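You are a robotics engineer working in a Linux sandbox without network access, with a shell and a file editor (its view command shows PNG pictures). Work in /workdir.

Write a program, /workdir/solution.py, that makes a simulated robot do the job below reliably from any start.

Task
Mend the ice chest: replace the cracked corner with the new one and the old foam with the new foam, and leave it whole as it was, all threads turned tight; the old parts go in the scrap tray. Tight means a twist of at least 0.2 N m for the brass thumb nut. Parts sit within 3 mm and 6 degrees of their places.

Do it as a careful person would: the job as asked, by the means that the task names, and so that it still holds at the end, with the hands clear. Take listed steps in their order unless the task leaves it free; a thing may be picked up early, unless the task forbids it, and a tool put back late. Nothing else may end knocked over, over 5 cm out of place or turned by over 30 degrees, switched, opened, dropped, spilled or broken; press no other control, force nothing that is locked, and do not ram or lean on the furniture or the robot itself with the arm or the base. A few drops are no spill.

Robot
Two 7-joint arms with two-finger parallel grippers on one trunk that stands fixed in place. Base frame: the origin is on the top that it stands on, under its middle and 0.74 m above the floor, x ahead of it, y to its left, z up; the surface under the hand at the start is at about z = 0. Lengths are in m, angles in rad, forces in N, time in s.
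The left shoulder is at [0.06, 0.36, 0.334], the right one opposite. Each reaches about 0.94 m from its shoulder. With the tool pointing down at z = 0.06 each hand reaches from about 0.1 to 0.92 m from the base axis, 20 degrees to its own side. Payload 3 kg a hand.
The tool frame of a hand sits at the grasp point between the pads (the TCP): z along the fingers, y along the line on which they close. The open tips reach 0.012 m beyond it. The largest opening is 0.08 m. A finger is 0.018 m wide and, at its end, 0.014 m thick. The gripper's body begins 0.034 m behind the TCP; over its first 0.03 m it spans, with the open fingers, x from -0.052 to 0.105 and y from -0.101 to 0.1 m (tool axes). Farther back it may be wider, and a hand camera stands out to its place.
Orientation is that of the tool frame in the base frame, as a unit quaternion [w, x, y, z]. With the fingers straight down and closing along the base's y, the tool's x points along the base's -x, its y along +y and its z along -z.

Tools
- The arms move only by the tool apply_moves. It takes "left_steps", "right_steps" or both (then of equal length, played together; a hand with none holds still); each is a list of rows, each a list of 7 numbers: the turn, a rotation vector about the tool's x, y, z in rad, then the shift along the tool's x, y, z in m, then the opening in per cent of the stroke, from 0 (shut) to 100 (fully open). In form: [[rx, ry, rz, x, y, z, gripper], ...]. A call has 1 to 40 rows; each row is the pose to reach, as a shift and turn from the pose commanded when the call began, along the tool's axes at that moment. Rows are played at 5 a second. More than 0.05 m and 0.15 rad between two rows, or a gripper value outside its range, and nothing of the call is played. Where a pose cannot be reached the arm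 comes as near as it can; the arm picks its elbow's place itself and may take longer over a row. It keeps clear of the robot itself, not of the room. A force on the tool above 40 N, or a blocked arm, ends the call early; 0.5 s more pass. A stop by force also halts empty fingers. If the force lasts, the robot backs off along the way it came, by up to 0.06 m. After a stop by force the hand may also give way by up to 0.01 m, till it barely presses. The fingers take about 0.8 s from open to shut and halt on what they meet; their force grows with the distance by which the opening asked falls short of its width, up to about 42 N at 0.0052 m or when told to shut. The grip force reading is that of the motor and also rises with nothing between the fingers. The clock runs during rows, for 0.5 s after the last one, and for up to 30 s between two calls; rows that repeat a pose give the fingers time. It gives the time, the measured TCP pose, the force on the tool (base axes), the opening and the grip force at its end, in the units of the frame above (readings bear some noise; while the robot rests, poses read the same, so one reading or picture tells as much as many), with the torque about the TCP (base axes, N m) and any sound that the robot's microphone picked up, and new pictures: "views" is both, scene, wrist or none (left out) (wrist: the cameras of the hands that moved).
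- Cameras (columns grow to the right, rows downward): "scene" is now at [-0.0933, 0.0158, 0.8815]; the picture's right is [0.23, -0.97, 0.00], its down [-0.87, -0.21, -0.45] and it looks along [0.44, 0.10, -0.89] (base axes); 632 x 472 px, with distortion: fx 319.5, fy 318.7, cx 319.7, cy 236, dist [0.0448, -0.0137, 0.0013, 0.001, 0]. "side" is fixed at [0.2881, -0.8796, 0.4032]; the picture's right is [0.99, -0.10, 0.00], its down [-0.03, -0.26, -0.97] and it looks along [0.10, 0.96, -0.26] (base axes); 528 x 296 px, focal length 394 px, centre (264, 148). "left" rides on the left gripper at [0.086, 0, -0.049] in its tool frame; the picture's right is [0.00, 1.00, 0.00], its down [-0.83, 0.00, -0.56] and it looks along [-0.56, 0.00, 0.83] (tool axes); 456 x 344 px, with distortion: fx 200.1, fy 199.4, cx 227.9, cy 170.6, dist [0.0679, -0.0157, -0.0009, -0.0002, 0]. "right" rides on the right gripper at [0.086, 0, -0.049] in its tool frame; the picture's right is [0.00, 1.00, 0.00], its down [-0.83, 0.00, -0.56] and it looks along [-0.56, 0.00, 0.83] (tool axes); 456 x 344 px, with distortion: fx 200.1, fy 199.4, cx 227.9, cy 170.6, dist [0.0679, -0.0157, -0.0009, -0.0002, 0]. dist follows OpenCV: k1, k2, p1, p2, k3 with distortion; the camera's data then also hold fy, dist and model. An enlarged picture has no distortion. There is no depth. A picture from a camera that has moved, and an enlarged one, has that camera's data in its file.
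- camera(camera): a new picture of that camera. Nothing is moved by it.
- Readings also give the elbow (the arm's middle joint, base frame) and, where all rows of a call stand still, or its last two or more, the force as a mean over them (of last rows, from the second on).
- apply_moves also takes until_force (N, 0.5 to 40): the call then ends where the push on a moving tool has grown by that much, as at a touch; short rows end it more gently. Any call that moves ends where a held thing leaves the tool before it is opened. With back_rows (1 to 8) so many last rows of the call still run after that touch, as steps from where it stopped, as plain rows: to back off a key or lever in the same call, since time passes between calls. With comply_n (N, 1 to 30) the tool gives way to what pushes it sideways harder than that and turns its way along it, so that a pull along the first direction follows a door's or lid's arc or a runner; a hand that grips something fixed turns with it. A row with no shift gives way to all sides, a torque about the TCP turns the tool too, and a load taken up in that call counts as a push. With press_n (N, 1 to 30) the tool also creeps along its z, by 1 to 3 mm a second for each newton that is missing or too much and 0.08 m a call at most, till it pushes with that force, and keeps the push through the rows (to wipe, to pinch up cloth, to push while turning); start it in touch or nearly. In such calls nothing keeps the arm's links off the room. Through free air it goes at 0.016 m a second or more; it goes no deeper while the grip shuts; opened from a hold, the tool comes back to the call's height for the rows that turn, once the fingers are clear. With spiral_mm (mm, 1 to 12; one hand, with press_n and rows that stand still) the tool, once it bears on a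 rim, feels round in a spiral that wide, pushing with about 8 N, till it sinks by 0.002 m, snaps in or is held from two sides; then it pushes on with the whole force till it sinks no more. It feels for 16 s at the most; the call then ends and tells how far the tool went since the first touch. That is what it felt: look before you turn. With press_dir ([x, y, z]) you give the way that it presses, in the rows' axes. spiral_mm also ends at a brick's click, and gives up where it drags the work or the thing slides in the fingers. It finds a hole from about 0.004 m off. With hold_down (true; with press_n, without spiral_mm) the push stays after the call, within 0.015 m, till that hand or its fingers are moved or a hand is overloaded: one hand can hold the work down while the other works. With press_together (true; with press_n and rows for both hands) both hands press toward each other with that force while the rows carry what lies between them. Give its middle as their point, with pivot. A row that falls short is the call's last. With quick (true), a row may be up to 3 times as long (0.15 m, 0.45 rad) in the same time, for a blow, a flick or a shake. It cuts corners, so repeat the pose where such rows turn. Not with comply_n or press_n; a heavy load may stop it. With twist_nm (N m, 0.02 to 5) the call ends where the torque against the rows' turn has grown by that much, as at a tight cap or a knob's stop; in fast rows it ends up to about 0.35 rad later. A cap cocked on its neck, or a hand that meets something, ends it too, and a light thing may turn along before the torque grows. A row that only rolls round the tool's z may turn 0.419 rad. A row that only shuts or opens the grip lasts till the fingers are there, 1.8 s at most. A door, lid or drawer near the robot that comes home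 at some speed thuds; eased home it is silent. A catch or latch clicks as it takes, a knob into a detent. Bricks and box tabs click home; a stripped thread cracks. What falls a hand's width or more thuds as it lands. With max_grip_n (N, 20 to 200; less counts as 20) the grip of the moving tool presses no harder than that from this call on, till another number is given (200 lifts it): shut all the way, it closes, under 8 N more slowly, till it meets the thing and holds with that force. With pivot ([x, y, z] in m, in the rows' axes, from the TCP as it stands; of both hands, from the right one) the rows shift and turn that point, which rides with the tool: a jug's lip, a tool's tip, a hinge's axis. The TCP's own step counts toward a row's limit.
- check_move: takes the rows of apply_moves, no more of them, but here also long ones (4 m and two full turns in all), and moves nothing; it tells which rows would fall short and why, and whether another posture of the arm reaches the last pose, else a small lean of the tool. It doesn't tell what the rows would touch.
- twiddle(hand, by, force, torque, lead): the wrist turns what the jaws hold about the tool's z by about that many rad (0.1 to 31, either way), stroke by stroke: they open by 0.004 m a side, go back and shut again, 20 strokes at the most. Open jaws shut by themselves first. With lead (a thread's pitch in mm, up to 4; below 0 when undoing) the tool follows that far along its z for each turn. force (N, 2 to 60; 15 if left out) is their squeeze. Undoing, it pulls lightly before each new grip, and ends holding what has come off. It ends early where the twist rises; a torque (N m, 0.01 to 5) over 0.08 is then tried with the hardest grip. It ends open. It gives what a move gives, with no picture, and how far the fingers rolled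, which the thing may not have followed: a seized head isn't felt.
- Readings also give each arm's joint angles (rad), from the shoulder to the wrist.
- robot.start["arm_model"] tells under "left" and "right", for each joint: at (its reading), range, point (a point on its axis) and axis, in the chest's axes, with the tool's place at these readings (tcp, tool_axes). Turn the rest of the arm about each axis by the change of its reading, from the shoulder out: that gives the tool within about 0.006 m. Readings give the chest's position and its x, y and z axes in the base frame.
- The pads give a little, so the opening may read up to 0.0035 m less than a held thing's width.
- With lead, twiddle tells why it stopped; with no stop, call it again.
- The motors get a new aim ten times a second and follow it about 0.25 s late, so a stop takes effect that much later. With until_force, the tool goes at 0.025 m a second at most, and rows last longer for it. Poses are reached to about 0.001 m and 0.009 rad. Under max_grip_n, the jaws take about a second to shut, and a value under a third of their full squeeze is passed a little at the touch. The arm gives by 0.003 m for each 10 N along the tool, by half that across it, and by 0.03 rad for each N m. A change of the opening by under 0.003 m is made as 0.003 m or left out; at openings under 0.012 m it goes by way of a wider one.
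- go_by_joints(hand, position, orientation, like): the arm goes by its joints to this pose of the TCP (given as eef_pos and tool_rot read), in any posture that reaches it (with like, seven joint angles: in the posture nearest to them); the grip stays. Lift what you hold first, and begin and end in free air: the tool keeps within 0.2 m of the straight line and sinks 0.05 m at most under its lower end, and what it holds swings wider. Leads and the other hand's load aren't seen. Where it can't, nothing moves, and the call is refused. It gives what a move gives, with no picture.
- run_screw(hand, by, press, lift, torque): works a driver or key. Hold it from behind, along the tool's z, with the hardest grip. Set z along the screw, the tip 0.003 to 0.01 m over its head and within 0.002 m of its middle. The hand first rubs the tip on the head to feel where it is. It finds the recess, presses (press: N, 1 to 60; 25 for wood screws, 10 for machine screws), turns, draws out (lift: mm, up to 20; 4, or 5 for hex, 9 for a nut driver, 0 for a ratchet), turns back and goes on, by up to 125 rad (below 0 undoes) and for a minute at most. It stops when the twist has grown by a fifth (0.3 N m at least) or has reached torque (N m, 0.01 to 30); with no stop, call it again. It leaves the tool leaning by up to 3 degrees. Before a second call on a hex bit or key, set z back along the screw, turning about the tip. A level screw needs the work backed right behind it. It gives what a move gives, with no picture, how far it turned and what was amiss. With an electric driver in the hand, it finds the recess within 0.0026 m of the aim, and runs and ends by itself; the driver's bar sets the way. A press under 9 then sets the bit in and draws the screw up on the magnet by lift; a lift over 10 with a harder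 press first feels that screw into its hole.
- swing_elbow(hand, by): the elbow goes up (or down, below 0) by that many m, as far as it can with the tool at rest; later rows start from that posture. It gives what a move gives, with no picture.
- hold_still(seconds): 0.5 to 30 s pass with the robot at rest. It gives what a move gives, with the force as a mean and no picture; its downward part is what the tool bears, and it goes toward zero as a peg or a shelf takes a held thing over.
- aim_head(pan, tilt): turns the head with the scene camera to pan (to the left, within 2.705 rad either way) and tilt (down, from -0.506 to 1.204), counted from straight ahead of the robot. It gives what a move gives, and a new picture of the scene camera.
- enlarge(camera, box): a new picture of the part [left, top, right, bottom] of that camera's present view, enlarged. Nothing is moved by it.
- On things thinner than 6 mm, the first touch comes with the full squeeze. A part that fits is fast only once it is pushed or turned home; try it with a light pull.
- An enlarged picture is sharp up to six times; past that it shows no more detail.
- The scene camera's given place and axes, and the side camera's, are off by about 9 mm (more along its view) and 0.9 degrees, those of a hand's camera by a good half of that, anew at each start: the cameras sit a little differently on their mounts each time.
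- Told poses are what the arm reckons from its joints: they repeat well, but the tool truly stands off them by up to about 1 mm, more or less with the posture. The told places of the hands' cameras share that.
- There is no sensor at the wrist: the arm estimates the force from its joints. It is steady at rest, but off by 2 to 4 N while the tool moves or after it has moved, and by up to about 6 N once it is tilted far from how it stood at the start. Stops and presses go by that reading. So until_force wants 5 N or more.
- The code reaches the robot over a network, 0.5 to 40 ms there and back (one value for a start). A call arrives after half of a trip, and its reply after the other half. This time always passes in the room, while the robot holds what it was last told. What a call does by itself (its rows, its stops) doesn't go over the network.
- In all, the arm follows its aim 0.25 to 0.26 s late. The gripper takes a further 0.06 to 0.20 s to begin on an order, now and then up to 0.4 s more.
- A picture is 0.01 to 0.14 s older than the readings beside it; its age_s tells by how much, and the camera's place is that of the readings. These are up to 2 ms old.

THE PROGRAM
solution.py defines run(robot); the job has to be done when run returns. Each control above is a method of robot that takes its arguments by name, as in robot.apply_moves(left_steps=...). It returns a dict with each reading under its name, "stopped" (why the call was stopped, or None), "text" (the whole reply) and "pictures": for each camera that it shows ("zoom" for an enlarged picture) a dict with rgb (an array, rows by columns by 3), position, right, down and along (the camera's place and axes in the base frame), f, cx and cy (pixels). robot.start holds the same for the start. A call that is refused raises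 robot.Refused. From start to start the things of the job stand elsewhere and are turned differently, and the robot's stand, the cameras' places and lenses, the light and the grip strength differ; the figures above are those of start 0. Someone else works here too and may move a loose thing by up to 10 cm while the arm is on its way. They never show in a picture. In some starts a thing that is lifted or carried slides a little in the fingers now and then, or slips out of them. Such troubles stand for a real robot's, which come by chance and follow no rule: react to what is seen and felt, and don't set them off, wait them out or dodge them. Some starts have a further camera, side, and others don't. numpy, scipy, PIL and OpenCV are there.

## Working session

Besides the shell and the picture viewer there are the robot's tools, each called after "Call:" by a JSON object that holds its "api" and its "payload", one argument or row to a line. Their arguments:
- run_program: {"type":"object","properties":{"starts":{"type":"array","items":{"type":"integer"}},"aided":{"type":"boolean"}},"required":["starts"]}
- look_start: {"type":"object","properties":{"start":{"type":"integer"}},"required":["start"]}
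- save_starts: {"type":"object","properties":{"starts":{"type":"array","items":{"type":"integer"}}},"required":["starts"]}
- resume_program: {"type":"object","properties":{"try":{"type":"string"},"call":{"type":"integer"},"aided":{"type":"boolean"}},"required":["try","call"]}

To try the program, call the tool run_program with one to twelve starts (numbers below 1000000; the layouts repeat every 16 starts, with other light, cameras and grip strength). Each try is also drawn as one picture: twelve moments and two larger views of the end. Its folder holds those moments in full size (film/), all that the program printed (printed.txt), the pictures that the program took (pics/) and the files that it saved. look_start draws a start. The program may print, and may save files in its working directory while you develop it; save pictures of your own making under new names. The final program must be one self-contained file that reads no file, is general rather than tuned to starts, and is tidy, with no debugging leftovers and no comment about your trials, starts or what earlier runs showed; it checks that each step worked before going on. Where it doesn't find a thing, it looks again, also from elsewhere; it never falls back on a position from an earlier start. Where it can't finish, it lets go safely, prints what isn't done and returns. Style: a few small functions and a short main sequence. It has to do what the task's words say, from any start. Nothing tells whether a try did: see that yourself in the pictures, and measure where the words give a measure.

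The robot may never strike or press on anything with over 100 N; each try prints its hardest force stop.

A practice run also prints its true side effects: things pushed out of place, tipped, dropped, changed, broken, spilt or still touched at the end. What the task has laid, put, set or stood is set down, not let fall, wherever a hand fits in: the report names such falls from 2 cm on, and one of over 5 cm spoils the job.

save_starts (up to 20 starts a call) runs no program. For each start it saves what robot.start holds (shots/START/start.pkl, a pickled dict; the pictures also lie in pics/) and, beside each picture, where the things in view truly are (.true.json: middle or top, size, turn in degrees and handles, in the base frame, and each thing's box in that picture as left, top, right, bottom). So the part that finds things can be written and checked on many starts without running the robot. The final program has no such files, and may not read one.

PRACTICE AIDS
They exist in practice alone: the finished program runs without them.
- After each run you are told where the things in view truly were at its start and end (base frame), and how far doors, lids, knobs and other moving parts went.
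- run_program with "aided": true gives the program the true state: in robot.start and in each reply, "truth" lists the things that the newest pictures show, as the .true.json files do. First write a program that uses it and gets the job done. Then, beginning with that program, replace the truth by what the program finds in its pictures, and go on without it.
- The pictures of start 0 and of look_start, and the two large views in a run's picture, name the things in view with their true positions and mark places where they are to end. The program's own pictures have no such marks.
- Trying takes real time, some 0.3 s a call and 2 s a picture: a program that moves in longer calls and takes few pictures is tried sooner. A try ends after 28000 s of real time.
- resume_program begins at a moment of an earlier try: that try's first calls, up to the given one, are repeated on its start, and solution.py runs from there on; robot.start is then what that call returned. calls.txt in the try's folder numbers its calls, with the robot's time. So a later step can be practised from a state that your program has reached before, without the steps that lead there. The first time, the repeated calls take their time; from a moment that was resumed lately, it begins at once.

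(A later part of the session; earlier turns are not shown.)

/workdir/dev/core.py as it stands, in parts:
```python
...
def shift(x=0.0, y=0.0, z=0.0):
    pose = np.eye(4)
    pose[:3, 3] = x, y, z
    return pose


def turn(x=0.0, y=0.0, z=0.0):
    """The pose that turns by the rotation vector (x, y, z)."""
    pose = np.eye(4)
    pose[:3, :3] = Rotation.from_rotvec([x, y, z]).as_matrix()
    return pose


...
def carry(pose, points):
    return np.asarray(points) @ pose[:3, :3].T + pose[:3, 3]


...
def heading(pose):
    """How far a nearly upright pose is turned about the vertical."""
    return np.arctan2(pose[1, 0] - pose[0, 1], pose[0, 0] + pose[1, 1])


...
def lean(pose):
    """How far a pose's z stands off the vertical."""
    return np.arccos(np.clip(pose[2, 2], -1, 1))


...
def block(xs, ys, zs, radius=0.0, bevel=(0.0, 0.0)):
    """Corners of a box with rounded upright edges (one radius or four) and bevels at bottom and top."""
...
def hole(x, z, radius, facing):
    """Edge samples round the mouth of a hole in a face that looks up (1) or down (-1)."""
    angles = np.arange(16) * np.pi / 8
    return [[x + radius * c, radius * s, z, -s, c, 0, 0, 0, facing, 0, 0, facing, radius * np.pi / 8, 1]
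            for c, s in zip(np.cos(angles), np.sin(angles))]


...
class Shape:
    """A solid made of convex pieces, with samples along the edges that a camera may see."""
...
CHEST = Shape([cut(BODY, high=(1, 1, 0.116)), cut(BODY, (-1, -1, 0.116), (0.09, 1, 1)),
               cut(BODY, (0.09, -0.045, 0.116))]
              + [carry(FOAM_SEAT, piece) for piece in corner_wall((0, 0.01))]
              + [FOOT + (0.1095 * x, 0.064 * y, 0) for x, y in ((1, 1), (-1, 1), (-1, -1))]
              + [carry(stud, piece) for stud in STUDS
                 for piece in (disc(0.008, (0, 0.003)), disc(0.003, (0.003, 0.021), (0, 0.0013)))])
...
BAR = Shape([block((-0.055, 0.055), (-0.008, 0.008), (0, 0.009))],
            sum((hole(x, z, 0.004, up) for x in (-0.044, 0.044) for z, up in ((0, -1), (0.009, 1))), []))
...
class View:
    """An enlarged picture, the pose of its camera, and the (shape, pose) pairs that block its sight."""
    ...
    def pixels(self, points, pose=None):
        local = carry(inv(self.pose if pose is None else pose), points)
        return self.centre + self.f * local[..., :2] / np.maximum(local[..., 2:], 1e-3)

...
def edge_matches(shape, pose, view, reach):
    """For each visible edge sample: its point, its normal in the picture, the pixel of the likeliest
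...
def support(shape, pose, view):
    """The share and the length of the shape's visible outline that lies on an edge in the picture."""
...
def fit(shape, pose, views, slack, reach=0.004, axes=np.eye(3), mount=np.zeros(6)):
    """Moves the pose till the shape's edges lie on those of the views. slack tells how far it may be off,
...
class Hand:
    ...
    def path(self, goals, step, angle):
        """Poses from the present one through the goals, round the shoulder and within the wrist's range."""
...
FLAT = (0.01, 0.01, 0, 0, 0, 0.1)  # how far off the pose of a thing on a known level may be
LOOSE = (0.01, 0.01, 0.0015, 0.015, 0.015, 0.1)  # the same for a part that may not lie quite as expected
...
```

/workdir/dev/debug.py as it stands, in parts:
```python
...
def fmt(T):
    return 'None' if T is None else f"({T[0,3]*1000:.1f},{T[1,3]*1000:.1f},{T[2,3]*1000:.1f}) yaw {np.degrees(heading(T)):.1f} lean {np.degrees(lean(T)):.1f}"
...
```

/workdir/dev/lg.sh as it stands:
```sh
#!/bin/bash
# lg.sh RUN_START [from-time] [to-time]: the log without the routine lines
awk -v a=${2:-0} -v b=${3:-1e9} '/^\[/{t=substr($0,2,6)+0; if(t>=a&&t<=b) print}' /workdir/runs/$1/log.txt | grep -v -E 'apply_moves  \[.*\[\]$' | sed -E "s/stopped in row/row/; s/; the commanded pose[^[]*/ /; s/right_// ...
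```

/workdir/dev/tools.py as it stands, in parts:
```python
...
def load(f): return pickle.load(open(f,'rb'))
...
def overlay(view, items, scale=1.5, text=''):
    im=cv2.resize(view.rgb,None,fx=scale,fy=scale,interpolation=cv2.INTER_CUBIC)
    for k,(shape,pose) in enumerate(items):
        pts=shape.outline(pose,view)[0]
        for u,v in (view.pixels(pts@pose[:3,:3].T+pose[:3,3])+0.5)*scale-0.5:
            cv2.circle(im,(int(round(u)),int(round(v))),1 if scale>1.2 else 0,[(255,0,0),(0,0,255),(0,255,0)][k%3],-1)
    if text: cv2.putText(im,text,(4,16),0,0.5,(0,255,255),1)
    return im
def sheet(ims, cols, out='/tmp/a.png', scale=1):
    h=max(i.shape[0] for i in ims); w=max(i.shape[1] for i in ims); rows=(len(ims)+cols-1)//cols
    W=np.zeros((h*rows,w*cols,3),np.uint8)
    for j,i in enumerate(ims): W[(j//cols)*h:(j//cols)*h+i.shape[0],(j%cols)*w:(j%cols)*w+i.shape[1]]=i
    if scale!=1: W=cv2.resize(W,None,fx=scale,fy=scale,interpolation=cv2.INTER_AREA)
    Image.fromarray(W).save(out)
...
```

View /workdir/start0/pics/000_scene.png

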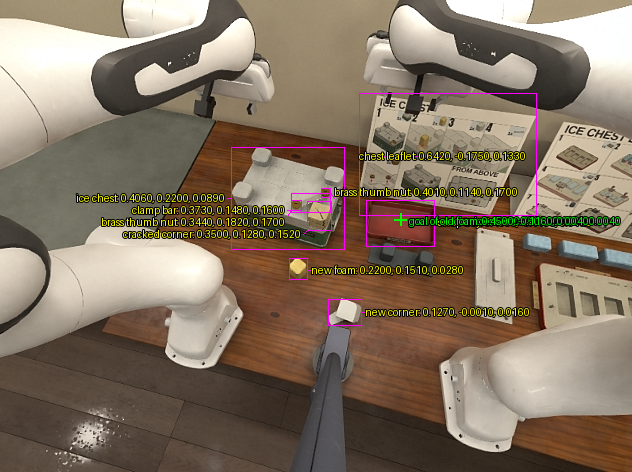

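```bash
cd /workdir && W=200 dev/lg.sh 010_start161 0 720 | grep -v '  v[0-9]' | head -90
```

```text
[  20.9] spot -> True ice chest head (218.0,139.3,0.0) yaw -58.8 lean 0.0
[  20.9] spot -> True scrap tray head (440.1,-214.6,0.0) yaw 93.5 lean 0.0
[  20.9] spot -> True stand head (331.6,-227.1,0.0) yaw -89.3 lean 0.0
[  20.9] spot -> True new foam head (413.3,184.2,-0.2) yaw -58.4 lean 0.5
[  20.9] spot -> True new corner head (189.9,-232.5,25.2) yaw 99.9 lean 21.6
[  52.3] calibrate -> right True [-3.0928 -6.683  -3.4031] chest (219.0,126.5,0.0) yaw -58.4 lean 0.0
[  52.3] move ==== thumb nut from (189.9,57.1,164.0) yaw -58.4 lean 0.0
[  52.3] plan -> right src (189.9,57.1,177.5) yaw 121.6 lean 0.0 roll 0.1 seat (5.0,-30.0,152.0) yaw 0.0 lean 0.0
[ 135.0]    #50 twiddle {stopped: None, eef_pos: [0.1901, 0.0574, 0.18], wrist_force: [-0.9, -0.8, -0.2], torque: [0.14, 0.04, -0.01], grip_width: 0.0381, fingers rolled: -15.027, strokes: 7} 
[ 210.8]    #51 twiddle {stopped: None, eef_pos: [0.1899, 0.0578, 0.1821], wrist_force: [-1.6, -0.8, 0.2], torque: [0.21, -0.01, 0.01], grip_width: 0.0381, fingers rolled: -15.708, strokes: 6} 
[ 256.5]    #52 twiddle {stopped: it has come off its thread and is still held, eef_pos: [0.1896, 0.0578, 0.1881], wrist_force: [-1.5, 0.4, -1.9], torque: [0.23, -0.04, 0.01], grip_width: 0.0241, fing
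[ 256.5] take -> True width 0.0241 at (189.6,57.8,188.1) yaw -99.5 lean 0.9
[ 264.2] grip_seen -> width 0.0241 slid [-0.5171  0.2222 -0.0021] turn [ 0.1168 -0.8428 -0.0149]
[ 267.6]    #60 apply_moves STOP row 7 (right hand): FORCE [0.1969, 0.107, 0.1654] [0.2, -0.4, 0.8] []
[ 269.9] put -> True (196.0,106.8,152.6) yaw -57.0 lean 0.4 | in chest (4.9,-30.2,152.6) yaw 1.7 lean 0.4
[ 269.9] move ==== thumb nut from (275.3,36.6,164.0) yaw -58.7 lean 0.0
[ 269.9] plan -> right src (275.3,36.6,177.5) yaw 121.3 lean 0.0 roll 0.3 seat (5.0,30.0,152.0) yaw 0.0 lean 0.0
[ 351.2]    #70 twiddle {stopped: None, eef_pos: [0.2742, 0.035, 0.1799], wrist_force: [-0.5, 0.8, 0.2], torque: [-0.02, 0.05, -0.06], grip_width: 0.0381, fingers rolled: -14.853, strokes: 7} 
[ 428.0]    #71 twiddle {stopped: None, eef_pos: [0.2742, 0.0352, 0.1825], wrist_force: [-1.7, -0.4, -0.8], torque: [0.17, -0.15, -0.09], grip_width: 0.0381, fingers rolled: -15.533, strokes: 6} 
[ 474.1]    #72 twiddle {stopped: it has come off its thread and is still held, eef_pos: [0.2738, 0.0348, 0.1882], wrist_force: [-1.1, -0.8, -2.0], torque: [0.22, 0.01, 0.04], grip_width: 0.0241, fing
[ 474.1] take -> True width 0.0241 at (273.8,34.8,188.2) yaw -120.2 lean 0.6
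[ 481.3] grip_seen -> width 0.0241 slid [ 0.3513  0.26   -0.3552] turn [ 0.0631  0.8426 -0.021 ]
[ 487.0] put -> True (248.0,136.5,152.7) yaw -56.9 lean 0.7 | in chest (5.3,30.0,152.7) yaw 1.8 lean 0.7
[ 487.0] move ==== clamp bar from (232.8,45.7,155.0) yaw -13.8 lean 0.0
[ 487.0] plan -> right src (205.6,52.4,168.5) yaw 166.2 lean 0.0 roll 0.9 seat (-45.0,0.0,152.0) yaw -90.0 lean 0.0
[ 494.1] take -> True width 0.0148 at (203.5,53.9,166.6) yaw 166.1 lean 0.5
[ 501.8] grip_seen -> width 0.0148 slid [ 1.9038 -0.2445 -1.4162] turn [ 0.0201 -0.1937 -0.7308]
[ 507.4] put -> True (196.8,164.3,150.4) yaw -148.9 lean 0.3 | in chest (-44.9,0.1,150.4) yaw -90.0 lean 0.3
[ 507.4] move ==== cracked corner from (221.0,-2.7,152.0) yaw -58.9 lean 0.0
[ 507.4] plan -> right src (221.0,-2.7,171.0) yaw 121.1 lean 0.0 roll 0.2 seat (40.0,19.7,30.0) yaw 135.0 lean 0.0
[ 516.6] take -> True width 0.0488 at (218.5,-2.3,170.7) yaw 121.4 lean 1.0
[ 523.2] grip_seen -> width 0.0488 slid [0.875  0.2342 0.8534] turn [-0.3957 -3.501  -0.6467]
[ 529.0] recover !!!! cracked corner [ 0.4405 -0.1897  0.0294]
[ 533.5] spot -> True cracked corner right (424.8,-185.0,27.2) yaw -134.6 lean 21.5
[ 533.5] put -> True (424.8,-185.0,27.2) yaw -134.6 lean 21.5 | in chest (371.9,14.6,27.2) yaw -75.7 lean 21.5
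[ 533.5] move ==== old foam from (221.0,-2.7,116.0) yaw -58.9 lean 0.0
[ 533.5] plan -> right src (221.0,-2.7,165.2) yaw 121.1 lean 0.0 roll 0.2 seat (-55.0,0.0,4.0) yaw 135.0 lean 0.0
[ 545.1] take -> True width 0.0333 at (218.5,-1.6,165.3) yaw 122.8 lean 0.5
[ 551.5] grip_seen -> width 0.0333 slid [-0.238   0.0363  3.8391] turn [ 0.04   -1.3452 -0.3781]
[ 558.0] put -> True (446.8,-285.0,3.5) yaw -130.5 lean 0.1 | in chest (468.9,-18.3,3.5) yaw -71.7 lean 0.1
[ 558.0] move ==== new foam from (414.3,171.3,-0.2) yaw -58.4 lean 0.5
[ 558.0] plan -> right src (414.4,170.9,49.0) yaw -148.4 lean 0.5 roll 1.9 seat (110.5,-65.5,116.0) yaw -90.0 lean 0.0
[ 570.0]    #145 apply_moves STOP row 1 (right hand): the held thing left the tool [0.4194, 0.1693, 0.0499] [0.2, -0.5, 2.2] []
[ 570.0] take -> True width 0.0314 at (419.4,169.3,49.9) yaw -147.8 lean 0.5
[ 577.0] grip_seen -> width 0.0314 slid [ 0.9092 -0.0246  0.4792] turn [ 0.152  -0.2127 -0.4205]
[ 585.1] put -> True (218.2,-2.8,116.4) yaw -147.0 lean 0.8 | in chest (110.4,-65.9,116.4) yaw -88.3 lean 0.8
[ 585.1] move ==== new corner from (190.8,-245.3,25.2) yaw 99.9 lean 21.6
[ 585.1] plan -> none
[ 585.1] plan -> right src (183.4,-237.7,48.5) yaw 91.6 lean 46.4 roll 0.0 seat (462.8,172.8,24.2) yaw 90.0 lean 21.6
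[ 594.4] take -> True width 0.0488 at (181.3,-238.2,46.6) yaw 91.7 lean 45.7
[ 603.4]    #168 apply_moves STOP row 3 (right hand): the held thing left the tool [0.4568, 0.182, 0.1497] [1.2, -1.0, -1.2] []
[ 603.4] grip_seen -> width 0.0 GONE
[ 603.4] grip_seen -> width 0.0 GONE
[ 604.7] recover !!!! new corner [0.4568 0.1821 0.1498]
[ 608.5] spot -> True ice chest right (219.2,126.4,0.0) yaw -58.7 lean 0.0
[ 615.8] spot -> False new corner right None
[ 646.0] spot -> False new corner head None
[ 677.9] spot -> True new corner right (371.9,353.7,27.8) yaw -174.3 lean 179.3
[ 677.9] put -> False (371.9,353.7,27.8) yaw -174.3 lean 179.3 | in chest (-115.1,248.5,27.8) yaw -115.6 lean 179.3
[ 677.9] plan -> none
[ 677.9]    check right hand would fall short: row 6, 7, 8, 9, 10, 11, 12, 13, 14, 15, 16, 17, 18, 19, 20, 21, 22 (row 6: the arm is stretched; short by 0.008 m and 0.244 rad; no clear pos
[ 677.9]    check right hand would fall short: row 6, 7, 8, 9, 10, 11, 12, 13, 14, 15, 16 (row 6: the arm is stretched; short by 0.008 m and 0.244 rad; another posture of the arm reaches t
[ 705.1] plan -> left src (382.3,347.7,25.7) yaw -30.1 lean 45.7 roll 0.3 seat (409.7,250.0,25.0) yaw 0.0 lean 180.0
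[ 718.6] calibrate -> left True [-0.458  -0.9605  7.4474] chest (220.6,127.0,0.0) yaw -59.9 lean 0.0
```

View /workdir/runs/010_start161/film.png

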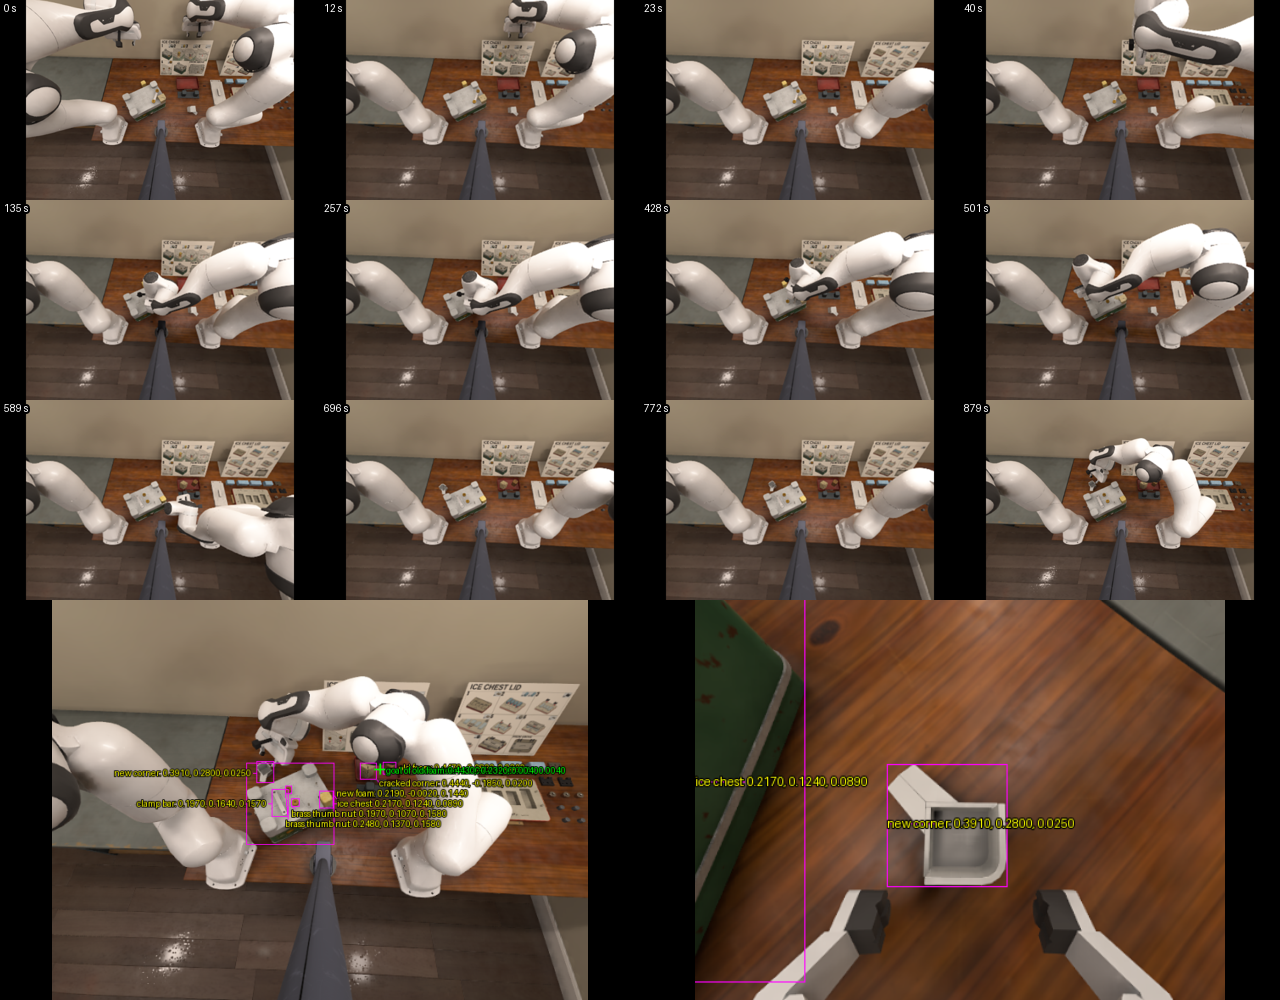

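```bash
cd /workdir && cat runs/010_start161/printed.txt | tail -5; ls runs/010_start161/pics | wc -l; ls runs/010_start161/pics | tail -5; ls start0/pics; ls *.png 2>/dev/null; ls /workdir
```

```text
    r = f(*a, **k)
  File "solution.py", line 926, in move
    raise Trouble(f'the {part.name} does not get to its place')
<run_path>.Trouble: the new corner does not get to its place

188
385_zoom.png
393_zoom.json
393_zoom.png
398_zoom.json
398_zoom.png
000_left.json
000_left.png
000_right.json
000_right.png
000_scene.json
000_scene.png
000_side.json
000_side.png
dev
mont.py
pics
runs
shots
solution.py
src
start0
```

```bash
cd /workdir && W=220 dev/lg.sh 010_start160 490 600 | head -40; echo; W=220 dev/lg.sh 010_start162 200 300 | head -20; echo;  W=220 dev/lg.sh 010_start167 200 500 | head -30
```

```text
[ 490.5] take -> True width 0.0493 at (333.2,113.1,170.9) yaw 87.1 lean 0.6
[ 496.7]    v24 CORNER credit 0.87 share 0.87 len 0.266 tint 0.38 [88 73 50] (425.4,-164.2,69.7) yaw -88.0 lean 3.5
[ 496.7] grip_seen -> width 0.0493 slid [0.1505 0.4025 0.1898] turn [-0.0888 -3.4803  0.3617]
[ 496.7]    v25 TRAY credit 0.50 share 0.50 len 0.541 tint 0.33 [84 43 36] (436.8,-111.2,0.0) yaw -91.0 lean 0.0
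[ 499.5]    v26 TRAY credit 0.64 share 0.73 len 1.520 tint 0.18 [85 45 40] (449.9,-116.4,0.0) yaw -84.9 lean 0.0
[ 499.5]    v27 TRAY credit 0.73 share 0.73 len 1.530 tint 0.20 [91 49 43] (449.7,-116.1,0.0) yaw 95.3 lean 0.0
[ 499.5] spot -> True scrap tray right (449.7,-116.1,0.0) yaw 95.3 lean 0.0
[ 516.4]    v28 CORNER credit 0.26 share 0.28 len 0.107 tint 0.58 [116  90  64] (455.7,-66.3,28.8) yaw 91.8 lean 0.6
[ 516.4] recover !!!! cracked corner [ 0.4467 -0.076   0.0294]
[ 523.4]    v29 CORNER credit 0.91 share 0.91 len 0.402 tint 0.66 [165 147 114] (453.2,-68.7,24.6) yaw 98.6 lean 20.2
[ 523.4] spot -> True cracked corner right (453.2,-68.7,24.6) yaw 98.6 lean 20.2
[ 523.4] put -> True (453.2,-68.7,24.6) yaw 98.6 lean 20.2 | in chest (283.9,61.3,24.6) yaw -168.1 lean 20.2
[ 523.4] move ==== old foam from (336.7,111.8,116.0) yaw -93.4 lean 0.0
[ 523.4] plan -> right src (336.7,111.8,165.2) yaw 86.6 lean 0.0 roll -0.3 seat (-55.0,0.0,4.0) yaw 135.0 lean 0.0
[ 530.1]    v30 FOAM credit 0.91 share 0.91 len 0.183 tint 0.67 [75 53 30] (332.9,113.6,116.0) yaw -93.5 lean 0.2
[ 535.1] take -> True width 0.0336 at (333.7,114.1,165.6) yaw 86.6 lean 0.1
[ 536.1]    #137 apply_moves STOP row 2 (right hand): the held thing left the tool [0.3329, 0.1134, 0.1995] [0.0, -0.7, -0.3] []
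[ 536.1] grip_seen -> width 0.025 GONE
[ 536.1] grip_seen -> width 0.025 GONE
[ 537.0] recover !!!! old foam [0.3329 0.1135 0.1995]
[ 543.0]    v31 WHOLE credit 0.88 share 0.88 len 1.837 tint 0.72 [162 156 147] (407.0,217.2,0.0) yaw -93.2 lean 0.0
[ 543.0] spot -> True ice chest right (407.0,217.2,0.0) yaw -93.2 lean 0.0
[ 552.7]    v32 FOAM credit 0.43 share 0.43 len 0.106 tint 0.42 [72 46 31] (388.3,54.7,-0.3) yaw 84.7 lean 2.9
[ 552.7]    v33 FOAM credit 0.38 share 0.38 len 0.095 tint 0.68 [115  73  44] (314.2,401.2,0.2) yaw 84.3 lean 0.8
[ 552.7]    v34 FOAM credit 0.06 share 0.23 len 0.021 tint 0.55 [106  66  43] (116.9,544.9,0.0) yaw -47.9 lean 0.1
[ 552.7]    v35 FOAM credit 0.39 share 0.39 len 0.095 tint 0.36 [84 46 25] (674.7,254.7,20.0) yaw 2.0 lean 90.0
[ 552.7] spot -> False old foam right None
[ 569.2]    v36 FOAM credit 0.00 share 0.42 len 0.106 tint 0.00 [133 124 108] (731.1,-181.2,0.5) yaw 4.8 lean 1.1
[ 569.2]    v36 FOAM credit 0.00 share 0.42 len 0.105 tint 0.00 [134 124 109] (731.1,-181.2,0.5) yaw 94.8 lean 1.1
[ 569.2]    v36 FOAM credit 0.30 share 0.41 len 0.103 tint 0.15 [149 139 121] (768.8,-158.9,0.0) yaw -33.6 lean 0.5
[ 569.2]    v37 FOAM credit 0.43 share 0.43 len 0.106 tint 0.60 [90 55 32] (-46.3,261.1,0.1) yaw 90.1 lean 1.0
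[ 569.2]    v38 FOAM credit 0.39 share 0.39 len 0.095 tint 0.43 [96 57 30] (322.9,574.7,-0.3) yaw 163.7 lean 1.0
[ 569.2]    v39 FOAM credit 0.30 share 0.59 len 0.143 tint 0.10 [158 153 145] (645.1,-59.8,0.2) yaw -84.4 lean 1.4
[ 569.2]    v39 FOAM credit 0.30 share 0.58 len 0.142 tint 0.10 [158 153 145] (645.3,-59.8,0.0) yaw 5.7 lean 1.4
[ 569.2] spot -> False old foam head None
[ 586.8]    v40 FOAM credit 0.62 share 0.62 len 0.126 tint 0.72 [82 59 34] (168.4,26.7,19.4) yaw 87.5 lean 89.6
[ 586.8]    v41 FOAM credit 0.47 share 0.47 len 0.089 tint 0.56 [127  85  60] (336.3,479.0,21.0) yaw 3.9 lean 89.9
[ 586.8]    v42 FOAM credit 0.37 share 0.37 len 0.094 tint 0.40 [101  66  48] (38.2,236.3,-0.9) yaw 175.8 lean 0.8
[ 586.8]    v43 FOAM credit 0.29 share 0.41 len 0.059 tint 0.55 [102  62  38] (180.6,305.3,19.8) yaw 177.5 lean 89.8
[ 586.8]    v44 FOAM credit 0.33 share 0.41 len 0.068 tint 0.53 [105  63  40] (183.6,317.3,20.1) yaw -29.6 lean 90.2

[ 211.2]    #53 twiddle {stopped: None, eef_pos: [0.3222, 0.0387, 0.1836], wrist_force: [0.6, -0.4, 0.0], torque: [0.15, -0.02, -0.01], grip_width: 0.0379, fingers rolled: -15.708, strokes: 6} 
[ 255.6]    #54 twiddle {stopped: it has come off its thread and is still held, eef_pos: [0.3222, 0.0391, 0.1893], wrist_force: [0.6, -1.2, -0.2], torque: [0.32, 0.13, -0.27], grip_width: 0.024, fingers rolled: -9.076, s
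[ 255.6] take -> True width 0.024 at (322.2,39.1,189.3) yaw -112.6 lean 0.1
[ 256.6]    #55 apply_moves STOP row 2 (right hand): the held thing left the tool [0.3222, 0.039, 0.2242] [0.6, 0.2, 0.5] []
[ 256.6] grip_seen -> width 0.0 GONE
[ 256.6] grip_seen -> width 0.0 GONE
[ 257.7] recover !!!! thumb nut [0.3222 0.039  0.2241]
[ 259.4]    v14 WHOLE credit 0.82 share 0.82 len 1.802 tint 0.71 [153 150 139] (315.3,113.4,0.0) yaw -29.9 lean 0.0
[ 259.4] spot -> True ice chest right (315.3,113.4,0.0) yaw -29.9 lean 0.0
[ 266.6]    v15 NUT credit 0.27 share 0.27 len 0.042 tint 0.30 [118  68  28] (554.7,187.4,0.2) yaw 149.2 lean 0.1
[ 266.6]    v16 NUT credit 0.21 share 0.22 len 0.035 tint 0.31 [118  67  25] (555.3,129.0,0.1) yaw 164.4 lean 0.3
[ 266.6]    v17 NUT credit 0.17 share 0.19 len 0.031 tint 0.28 [110  63  25] (562.3,68.9,0.1) yaw -68.5 lean 0.1
[ 266.6] spot -> False thumb nut right None
[ 279.7]    v18 NUT credit 0.08 share 0.14 len 0.022 tint 0.25 [120  71  32] (445.9,280.1,0.0) yaw 46.1 lean 0.1
[ 279.7]    v19 NUT credit 0.16 share 0.22 len 0.035 tint 0.15 [104  57  24] (563.6,502.6,-0.0) yaw 65.5 lean 0.1
[ 279.7]    v19 NUT credit 0.17 share 0.21 len 0.034 tint 0.18 [108  60  26] (561.4,494.9,0.1) yaw -59.5 lean 0.1
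[ 279.7] spot -> False thumb nut head None
[ 296.4]    v20 NUT credit 0.12 share 0.43 len 0.010 tint 0.53 [91 65 20] (188.1,-175.5,-0.1) yaw 7.0 lean 0.0
[ 296.4]    v21 NUT credit 0.05 share 0.21 len 0.012 tint 0.15 [103  59  27] (587.3,310.2,0.0) yaw -158.3 lean 0.1
[ 296.4]    v22 NUT credit 0.17 share 0.20 len 0.032 tint 0.19 [123  74  35] (564.4,226.8,0.3) yaw -158.1 lean 0.2

[ 254.6]    #52 twiddle {stopped: it has come off its thread and is still held, eef_pos: [0.2671, 0.1728, 0.1887], wrist_force: [-1.9, -0.3, -1.4], torque: [0.14, -0.2, 0.06], grip_width: 0.0239, fingers rolled: -12.566,
[ 254.6] take -> True width 0.0239 at (267.1,172.8,188.7) yaw -68.9 lean 0.7
[ 264.7]    v12 NUT credit 0.91 share 0.91 len 0.128 tint 0.54 [105  73  26] (305.7,207.5,177.7) yaw -103.4 lean 0.5
[ 264.7] grip_seen -> width 0.0239 slid [-1.5644  0.681   0.0095] turn [ 0.0096 -0.3304  0.0056]
[ 264.7]    v13 WHOLE credit 0.86 share 0.86 len 0.789 tint 0.55 [119 108  93] (337.8,201.7,0.0) yaw -102.5 lean 0.0
[ 270.6]    v14 NUT credit 0.94 share 0.94 len 0.148 tint 0.31 [214 159  59] (308.0,203.5,152.2) yaw -104.3 lean 0.3
[ 270.6] put -> True (308.0,203.5,152.2) yaw -104.3 lean 0.3 | in chest (4.7,-29.4,152.2) yaw -1.8 lean 0.3
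[ 270.6] move ==== thumb nut from (315.8,97.9,164.0) yaw -102.5 lean 0.0
[ 270.6] plan -> right src (315.8,97.9,177.5) yaw 107.5 lean 0.0 roll 0.0 seat (5.0,30.0,152.0) yaw 0.0 lean 0.0
[ 272.5]    v15 NUT credit 0.94 share 0.94 len 0.131 tint 0.46 [198 145  53] (312.1,98.3,163.6) yaw -103.1 lean 0.1
[ 348.4]    #71 twiddle {stopped: None, eef_pos: [0.3122, 0.0958, 0.1789], wrist_force: [0.0, 0.7, -0.4], torque: [-0.05, -0.02, 0.04], grip_width: 0.0381, fingers rolled: -15.725, strokes: 7} 
[ 422.8]    #72 twiddle {stopped: None, eef_pos: [0.3118, 0.0943, 0.1814], wrist_force: [-0.3, 1.1, 0.5], torque: [-0.05, -0.09, 0.01], grip_width: 0.0379, fingers rolled: -15.708, strokes: 6} 
[ 467.6]    #73 twiddle {stopped: it has come off its thread and is still held, eef_pos: [0.3114, 0.0948, 0.1878], wrist_force: [-0.5, 1.2, -1.6], torque: [-0.08, -0.18, 0.0], grip_width: 0.0239, fingers rolled: -9.425, 
[ 467.6] take -> True width 0.0239 at (311.4,94.8,187.8) yaw -71.7 lean 0.2
[ 471.2]    #76 apply_moves  [0.3205, 0.1106, 0.2503] [-1.4, 1.0, -0.1] [right hand out of reach, approached as far as the arm can: row 5 (row 5: joint 2, 7 at its end (1 is at the shoulder); short by 0.004 m and 0.122 r
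[ 471.2]    REFUSED apply_moves row 1 steps farther than a row can; nothing moved
[ 471.2] Traceback (most recent call last):
[ 471.2] END
```

```bash
cd /workdir && grep -h -E ' v[0-9]+ (BAR)' runs/010_start16*/log.txt | cut -c1-150; grep -h -E '^\[ +[0-9]{2}\.[0-9]\] +v[0-9]+ ' runs/010_start16*/log.txt | awk '{k=$3" "$4; if($2=="v"||1) print}' | cut -c1-130 | awk '!s[$3 FILENAME $6]++' | tail -42
```

```text
[ 467.1]    v19 BAR credit 0.95 share 0.95 len 0.298 tint 0.87 [157 150 145] (370.7,146.4,153.2) yaw -48.2 lean 1.3
[ 476.3]    v20 BAR credit 0.84 share 0.84 len 0.240 tint 0.67 [126 120 119] (409.5,262.4,178.4) yaw -2.5 lean 1.0
[ 481.6]    v22 BAR credit 0.93 share 0.93 len 0.293 tint 0.69 [109 103  98] (411.7,263.0,151.4) yaw -3.3 lean 1.1
[ 489.7]    v19 BAR credit 0.93 share 0.93 len 0.290 tint 0.80 [164 150 143] (230.6,47.1,153.5) yaw -13.8 lean 0.9
[ 501.8]    v20 BAR credit 0.90 share 0.90 len 0.261 tint 0.32 [87 76 65] (195.0,163.0,178.7) yaw -148.1 lean 0.1
[ 507.4]    v22 BAR credit 0.87 share 0.87 len 0.275 tint 0.43 [102  91  83] (196.8,164.3,150.4) yaw -148.9 lean 0.3
[  19.3]    v2 TRAY credit 0.65 share 0.65 len 1.436 tint 0.46 [105  52  44] (439.5,-106.1,0.0) yaw -88.0 lean 0.0
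[  19.3]    v3 TRAY credit 0.16 share 0.26 len 0.567 tint 0.12 [101  62  40] (177.6,292.1,0.0) yaw -105.6 lean 0.0
[  19.3]    v4 STAND credit 0.44 share 0.44 len 0.550 tint 0.33 [77 61 39] (330.3,-32.0,0.0) yaw 85.0 lean 0.0
[  19.3]    v5 STAND credit 0.55 share 0.55 len 0.716 tint 0.70 [69 69 68] (324.6,-132.8,0.0) yaw 88.6 lean 0.0
[  19.3]    v6 STAND credit 0.41 share 0.41 len 0.535 tint 0.28 [135 125 111] (567.3,-167.2,0.0) yaw 89.8 lean 0.0
[  19.3]    v7 STAND credit 0.12 share 0.20 len 0.278 tint 0.11 [164 152 142] (331.3,671.6,0.0) yaw -132.8 lean 0.0
[  19.3]    v7 STAND credit 0.21 share 0.21 len 0.263 tint 0.62 [86 86 78] (445.7,664.3,0.0) yaw -0.3 lean 0.0
[  19.3]    v8 STAND credit 0.30 share 0.30 len 0.324 tint 0.42 [81 78 82] (-2.4,1.3,0.0) yaw 1.9 lean 0.0
[  19.3]    v9 FOAM credit 0.98 share 0.98 len 0.240 tint 0.46 [126 100  56] (220.6,161.6,-1.8) yaw 151.7 lean 1.3
[  19.3]    v10 CORNER credit 0.90 share 0.90 len 0.421 tint 0.85 [188 182 174] (134.8,-4.6,23.9) yaw -9.5 lean 21.0
[  54.4]    v11 NUT credit 0.93 share 0.93 len 0.147 tint 0.46 [180 137  54] (344.4,181.5,164.8) yaw -94.3 lean 0.2
[  20.9]    v1 WHOLE credit 0.40 share 0.40 len 0.992 tint 0.42 [132 129 118] (318.7,-434.5,0.0) yaw 134.5 lean 0.0
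[  20.9]    v2 WHOLE credit 0.76 share 0.76 len 1.891 tint 0.51 [160 161 153] (218.0,139.3,0.0) yaw -58.8 lean 0.0
[  20.9]    v3 TRAY credit 0.64 share 0.64 len 1.382 tint 0.39 [102  52  45] (440.1,-214.6,0.0) yaw 93.5 lean 0.0
[  20.9]    v5 STAND credit 0.43 share 0.43 len 0.563 tint 0.30 [143 139 126] (570.2,-165.6,0.0) yaw -89.5 lean 0.0
[  20.9]    v6 STAND credit 0.56 share 0.56 len 0.729 tint 0.55 [66 70 72] (331.6,-227.1,0.0) yaw -89.3 lean 0.0
[  20.9]    v7 STAND credit 0.40 share 0.40 len 0.531 tint 0.40 [52 44 38] (-99.3,-67.9,0.0) yaw 13.2 lean 0.0
[  20.9]    v8 STAND credit 0.39 share 0.39 len 0.517 tint 0.37 [53 44 39] (-97.4,89.3,0.0) yaw 166.1 lean 0.0
[  20.9]    v9 FOAM credit 0.99 share 0.99 len 0.198 tint 0.51 [184 165  93] (413.3,184.2,-0.2) yaw -58.4 lean 0.5
[  20.9]    v10 CORNER credit 0.85 share 0.85 len 0.408 tint 0.67 [193 197 194] (189.9,-232.5,25.2) yaw 99.9 lean 21.6
[  57.3]    v11 NUT credit 0.86 share 0.86 len 0.136 tint 0.50 [99 68 24] (190.1,57.9,164.4) yaw -59.2 lean 0.3
[  20.7]    v2 TRAY credit 0.69 share 0.69 len 1.491 tint 0.52 [107  51  43] (432.5,-220.8,0.0) yaw -89.4 lean 0.0
[  20.7]    v3 TRAY credit 0.22 share 0.45 len 0.920 tint 0.10 [87 49 24] (619.4,66.4,0.0) yaw 88.6 lean 0.0
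[  20.7]    v4 TRAY credit 0.22 share 0.39 len 0.839 tint 0.11 [91 50 26] (618.7,291.3,0.0) yaw 91.2 lean 0.0
[  20.7]    v5 TRAY credit 0.13 share 0.26 len 0.583 tint 0.10 [99 62 41] (8.3,204.1,0.0) yaw -0.0 lean 0.0
[  20.7]    v6 STAND credit 0.50 share 0.50 len 0.660 tint 0.60 [77 73 69] (308.0,-249.8,0.0) yaw 90.3 lean 0.0
[  20.7]    v7 STAND credit 0.32 share 0.34 len 0.442 tint 0.19 [104  69  44] (307.2,-149.7,0.0) yaw 90.2 lean 0.0
[  20.7]    v8 STAND credit 0.29 share 0.29 len 0.371 tint 0.38 [84 67 68] (-21.5,16.2,0.0) yaw -30.9 lean 0.0
[  20.7]    v9 STAND credit 0.39 share 0.39 len 0.437 tint 0.33 [124 116 101] (570.5,-243.0,0.0) yaw 64.6 lean 0.0
[  20.7]    v10 STAND credit 0.44 share 0.55 len 0.119 tint 0.22 [40 32 25] (204.4,170.0,0.0) yaw 58.1 lean 0.0
[  20.7]    v12 CORNER credit 0.85 share 0.85 len 0.452 tint 0.73 [208 201 188] (305.0,-192.6,39.6) yaw -89.6 lean 0.7
[  59.4]    v13 NUT credit 0.53 share 0.95 len 0.149 tint 0.11 [232 192  87] (324.6,44.0,164.5) yaw -28.4 lean 0.1
[  20.7]    v2 TRAY credit 0.82 share 0.82 len 1.776 tint 0.65 [143  70  55] (444.0,-200.3,0.0) yaw 88.5 lean 0.0
[  20.7]    v4 STAND credit 0.64 share 0.64 len 0.838 tint 0.59 [95 95 88] (324.5,-194.0,0.0) yaw 90.0 lean 0.0
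[  20.7]    v5 STAND credit 0.34 share 0.34 len 0.401 tint 0.37 [107  93  91] (9.6,-2.6,0.0) yaw -15.8 lean 0.0
[  20.7]    v6 STAND credit 0.34 share 0.34 len 0.382 tint 0.36 [72 63 58] (-77.8,28.8,0.0) yaw 173.9 lean 0.0
[  20.7]    v7 STAND credit 0.24 share 0.43 len 0.561 tint 0.11 [192 173 146] (572.3,-157.4,0.0) yaw 91.1 lean 0.0
[  20.7]    v8 FOAM credit 0.42 share 0.43 len 0.112 tint 0.19 [209 190 159] (781.1,-140.3,-0.1) yaw 57.2 lean 0.4
[  20.7]    v8 FOAM credit 0.43 share 0.43 len 0.108 tint 0.20 [209 190 159] (781.9,-140.6,-0.2) yaw 143.7 lean 0.8
[  20.7]    v9 FOAM credit 0.96 share 0.96 len 0.235 tint 0.50 [231 195 105] (284.0,-27.8,0.3) yaw -87.5 lean 0.3
[  20.7]    v10 CORNER credit 0.93 share 0.93 len 0.497 tint 0.81 [254 253 237] (128.1,-82.3,29.0) yaw 38.6 lean 22.0
[  55.9]    v11 NUT credit 0.94 share 0.94 len 0.149 tint 0.38 [206 151  55] (267.5,176.2,164.3) yaw -102.5 lean 0.1
```

```bash
cd /workdir && cat > /tmp/ov.py <<'EOF'
import sys; sys.path.insert(0,'/workdir/dev')
from tools import *
from core import *
import core
def getview(f):
    d=load(f); v=View.__new__(View); v.rgb,v.f,v.centre,v.pose,v.told=d['rgb'],d['f'],d['centre'],d['pose'],d['told']
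    v.blockers=[(getattr(core,n),p) for n,p in d['blockers'] if n]
    v.shade=np.log(cv2.GaussianBlur(v.rgb.astype(np.float32),(0,0),0.8)+25); return v,d
if __name__=='__main__':
    ims=[]
    for f in sys.argv[2:]:
        v,d=getview(f'/workdir/runs/{f}.pkl'); sh=getattr(core,d['shape'],CHEST)
        ims.append(overlay(v,[(sh,d['fit'])],1.0 if len(sys.argv)>6 else 1.4,f))
    sheet(ims,int(sys.argv[1]))
EOF
python /tmp/ov.py 2 010_start161/v019 010_start161/v020 010_start160/v019 010_start160/v020
```

```text
(no output)
```

View /tmp/a.png

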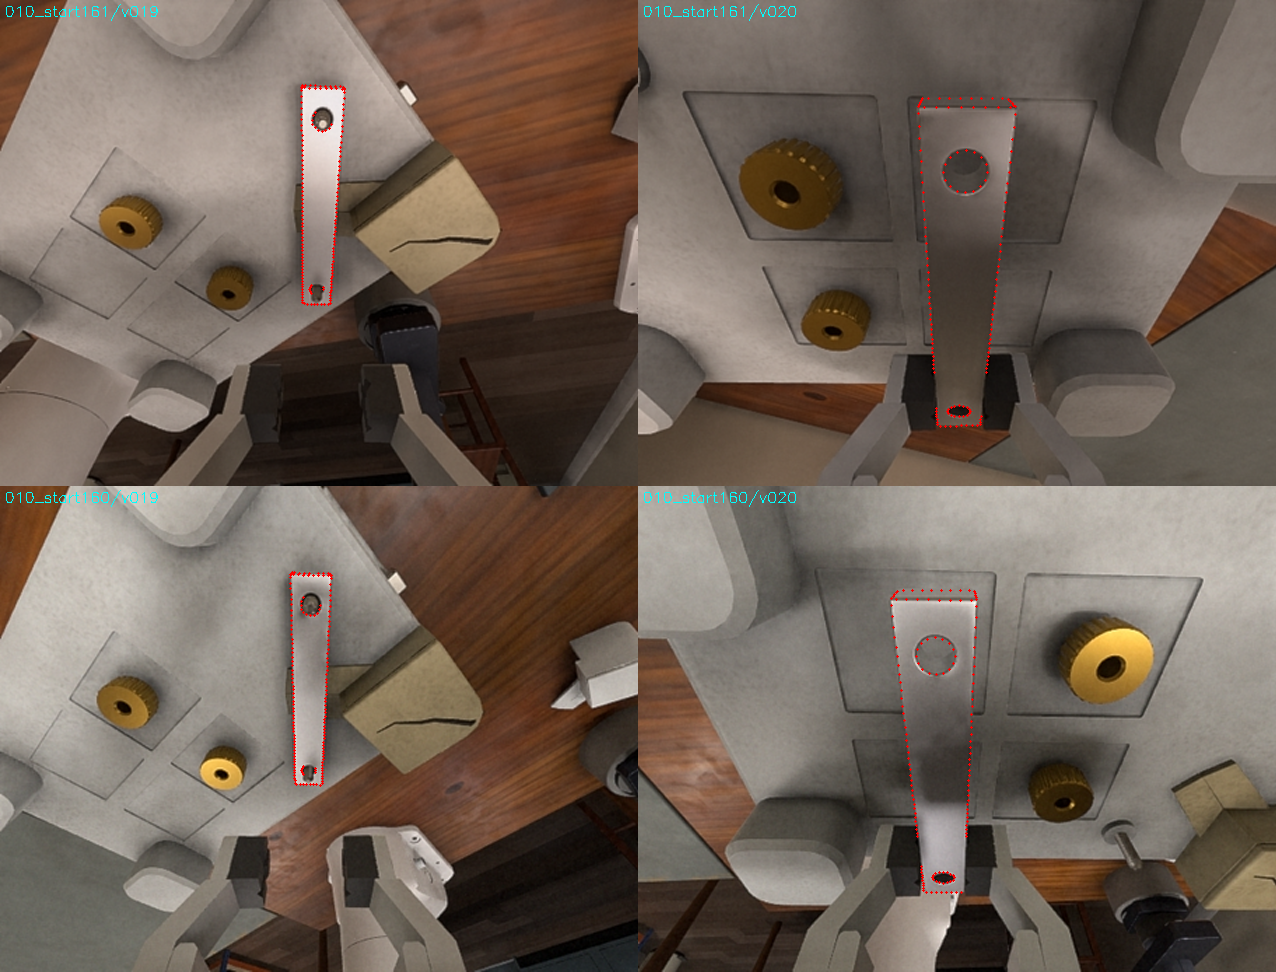

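```bash
cd /workdir && cat > /tmp/bb.py <<'EOF'
import sys; sys.path.insert(0,'/tmp')
from ov import *
fs=[('010_start161/v019',.155),('010_start160/v019',.155),('010_start161/v022',.152),('010_start160/v022',.152),('010_start161/v020',None),('010_start160/v020',None)]
V=[(getview(f'/workdir/runs/{f}.pkl'),z) for f,z in fs]
def mk(hl,hw,hx,r,h=0.009): return Shape([block((-hl,hl),(-hw,hw),(0,h))],sum((hole(x,z,r,up) for x in (-hx,hx) for z,up in ((0,-1),(h,1))),[]))
# residuals by edge class with z pinned
for (v,d),z in V[:4]:
    T=shift(*d['fit'][:2,3],z)@turn(z=heading(d['fit']))
    T=fit(BAR,T,[v],FLAT,0.004)
    pts,n,found,cl,ln=edge_matches(BAR,T,v,0.001)
    px=v.pixels(carry(T,pts)); out=v.pixels(carry(T,pts+1e-4*np.where((abs(pts[:,:1])>0.0549),[1,0,0]*np.sign(pts),np.where(abs(pts[:,1:2])>0.0079,[0,1,0]*np.sign(pts),(pts-np.sign(pts)*[0.044,0,0])*[250,250,0]))))-px
    res=((found-px)*n).sum(1)/((out*n).sum(1)+1e-9)*0.1
    o=''
    for name,m in (('endtop',(abs(pts[:,0])>0.0549)&(pts[:,2]>0.0089)),('endbot',(abs(pts[:,0])>0.0549)&(pts[:,2]<0.0001)),('sidetop',(abs(pts[:,1])>0.0079)&(pts[:,2]>0.0089)),('sidebot',(abs(pts[:,1])>0.0079)&(pts[:,2]<1e-4)),('hole',(abs(pts[:,1])<0.005)&(abs(pts[:,0])<0.05))):
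        m&=cl>0.5; o+=f' {name} {np.median(res[m]) if m.any() else 0:+.2f}({m.sum()})'
    print(fmt(T),o)
for dims in ((.055,.008,.044,.004),(.0545,.0078,.044,.004),(.0545,.0077,.044,.004),(.054,.008,.044,.004),(.0545,.0075,.044,.004)):
    S=mk(*dims); o=''
    for (v,d),z in V:
        T=fit(S,d['fit'],[v],LOOSE if z else (0.004,0.004,0.004,0.1,0.1,0.05),0.003); o+=f' z{T[2,3]*1000-(z or 0)*1000:+.1f} l{np.degrees(lean(T)):.1f} s{support(S,T,v)[0]:.2f} |'
    print(dims,o)
EOF
python /tmp/bb.py
```

```text
[0.2312 0.0469 0.155 ] yaw=-13.80 tilt=0.0  endtop -0.04(15) endbot -0.88(8) sidetop -0.06(110) sidebot +0.00(0) hole -0.18(20)
[0.3711 0.146  0.155 ] yaw=-48.27 tilt=0.0  endtop +0.07(16) endbot -0.73(8) sidetop -0.16(110) sidebot +0.00(0) hole -0.24(20)
[0.1969 0.1642 0.152 ] yaw=-148.96 tilt=0.0  endtop +0.31(9) endbot -0.37(8) sidetop -0.13(109) sidebot +0.00(0) hole -0.57(31)
[0.4115 0.2629 0.152 ] yaw=-3.37 tilt=0.0  endtop +0.49(16) endbot -0.26(8) sidetop -0.07(109) sidebot +0.00(0) hole -0.67(32)
(0.055, 0.008, 0.044, 0.004)  z-2.2 l1.4 s0.94 | z-2.3 l1.9 s0.96 | z-2.0 l0.5 s0.87 | z-1.0 l1.6 s0.93 | z+178.8 l0.7 s0.91 | z+178.4 l1.1 s0.85 |
(0.0545, 0.0078, 0.044, 0.004)  z-0.5 l0.8 s0.93 | z-1.0 l1.6 s0.96 | z+0.1 l0.3 s0.85 | z+0.8 l1.1 s0.91 | z+179.8 l0.6 s0.91 | z+179.5 l1.4 s0.86 |
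(0.0545, 0.0077, 0.044, 0.004)  z+0.3 l0.4 s0.91 | z-0.5 l1.3 s0.95 | z+0.4 l0.3 s0.85 | z+1.1 l0.9 s0.90 | z+180.1 l0.8 s0.91 | z+180.0 l1.8 s0.87 |
(0.054, 0.008, 0.044, 0.004)  z-1.1 l1.4 s0.94 | z-1.8 l2.3 s0.94 | z-1.9 l0.4 s0.84 | z-0.3 l2.0 s0.90 | z+178.9 l0.4 s0.85 | z+178.5 l0.2 s0.84 |
(0.0545, 0.0075, 0.044, 0.004)  z+1.3 l0.3 s0.85 | z+0.3 l0.8 s0.91 | z+1.5 l0.1 s0.81 | z+1.3 l0.6 s0.85 | z+180.8 l1.5 s0.88 | z+180.7 l2.6 s0.85 |
```

```bash
cd /workdir && grep -E ' v[0-9]+ (CORNER|FOAM)' runs/010_start161/log.txt | sed -n 3,12p | cut -c1-130; python /tmp/ov.py 2 010_start161/v023 010_start161/v024 010_start160/v023 010_start160/v024
```

```text
[ 511.5]    v23 CORNER credit 0.86 share 0.86 len 0.332 tint 0.73 [135 113  82] (218.9,-1.9,151.5) yaw -58.5 lean 1.0
[ 523.2]    v24 CORNER credit 0.81 share 0.81 len 0.250 tint 0.32 [80 64 44] (418.0,-187.5,69.9) yaw -130.9 lean 3.8
[ 529.0]    v26 CORNER credit 0.34 share 0.34 len 0.146 tint 0.37 [89 71 50] (422.4,-191.6,30.2) yaw -135.0 lean 0.7
[ 533.5]    v27 CORNER credit 0.94 share 0.94 len 0.435 tint 0.65 [121  99  72] (424.8,-185.0,27.2) yaw -134.6 lean 21.5
[ 540.7]    v28 FOAM credit 0.87 share 0.87 len 0.189 tint 0.70 [93 63 37] (218.0,-1.7,115.9) yaw -57.1 lean 0.2
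[ 551.5]    v29 FOAM credit 0.92 share 0.92 len 0.225 tint 0.35 [51 31 16] (447.0,-282.3,40.0) yaw -130.4 lean 1.3
[ 558.0]    v31 FOAM credit 0.96 share 0.96 len 0.234 tint 0.55 [78 52 28] (446.8,-285.0,3.5) yaw -130.5 lean 0.1
[ 565.8]    v32 FOAM credit 0.98 share 0.98 len 0.239 tint 0.44 [135 104  53] (419.3,168.7,0.6) yaw -58.0 lean 0.4
[ 577.0]    v33 FOAM credit 0.95 share 0.95 len 0.234 tint 0.39 [128 100  54] (219.9,-5.8,161.3) yaw -148.1 lean 0.4
[ 585.1]    v35 FOAM credit 0.88 share 0.88 len 0.192 tint 0.59 [165 134  71] (218.2,-2.8,116.4) yaw -147.0 lean 0.8
```

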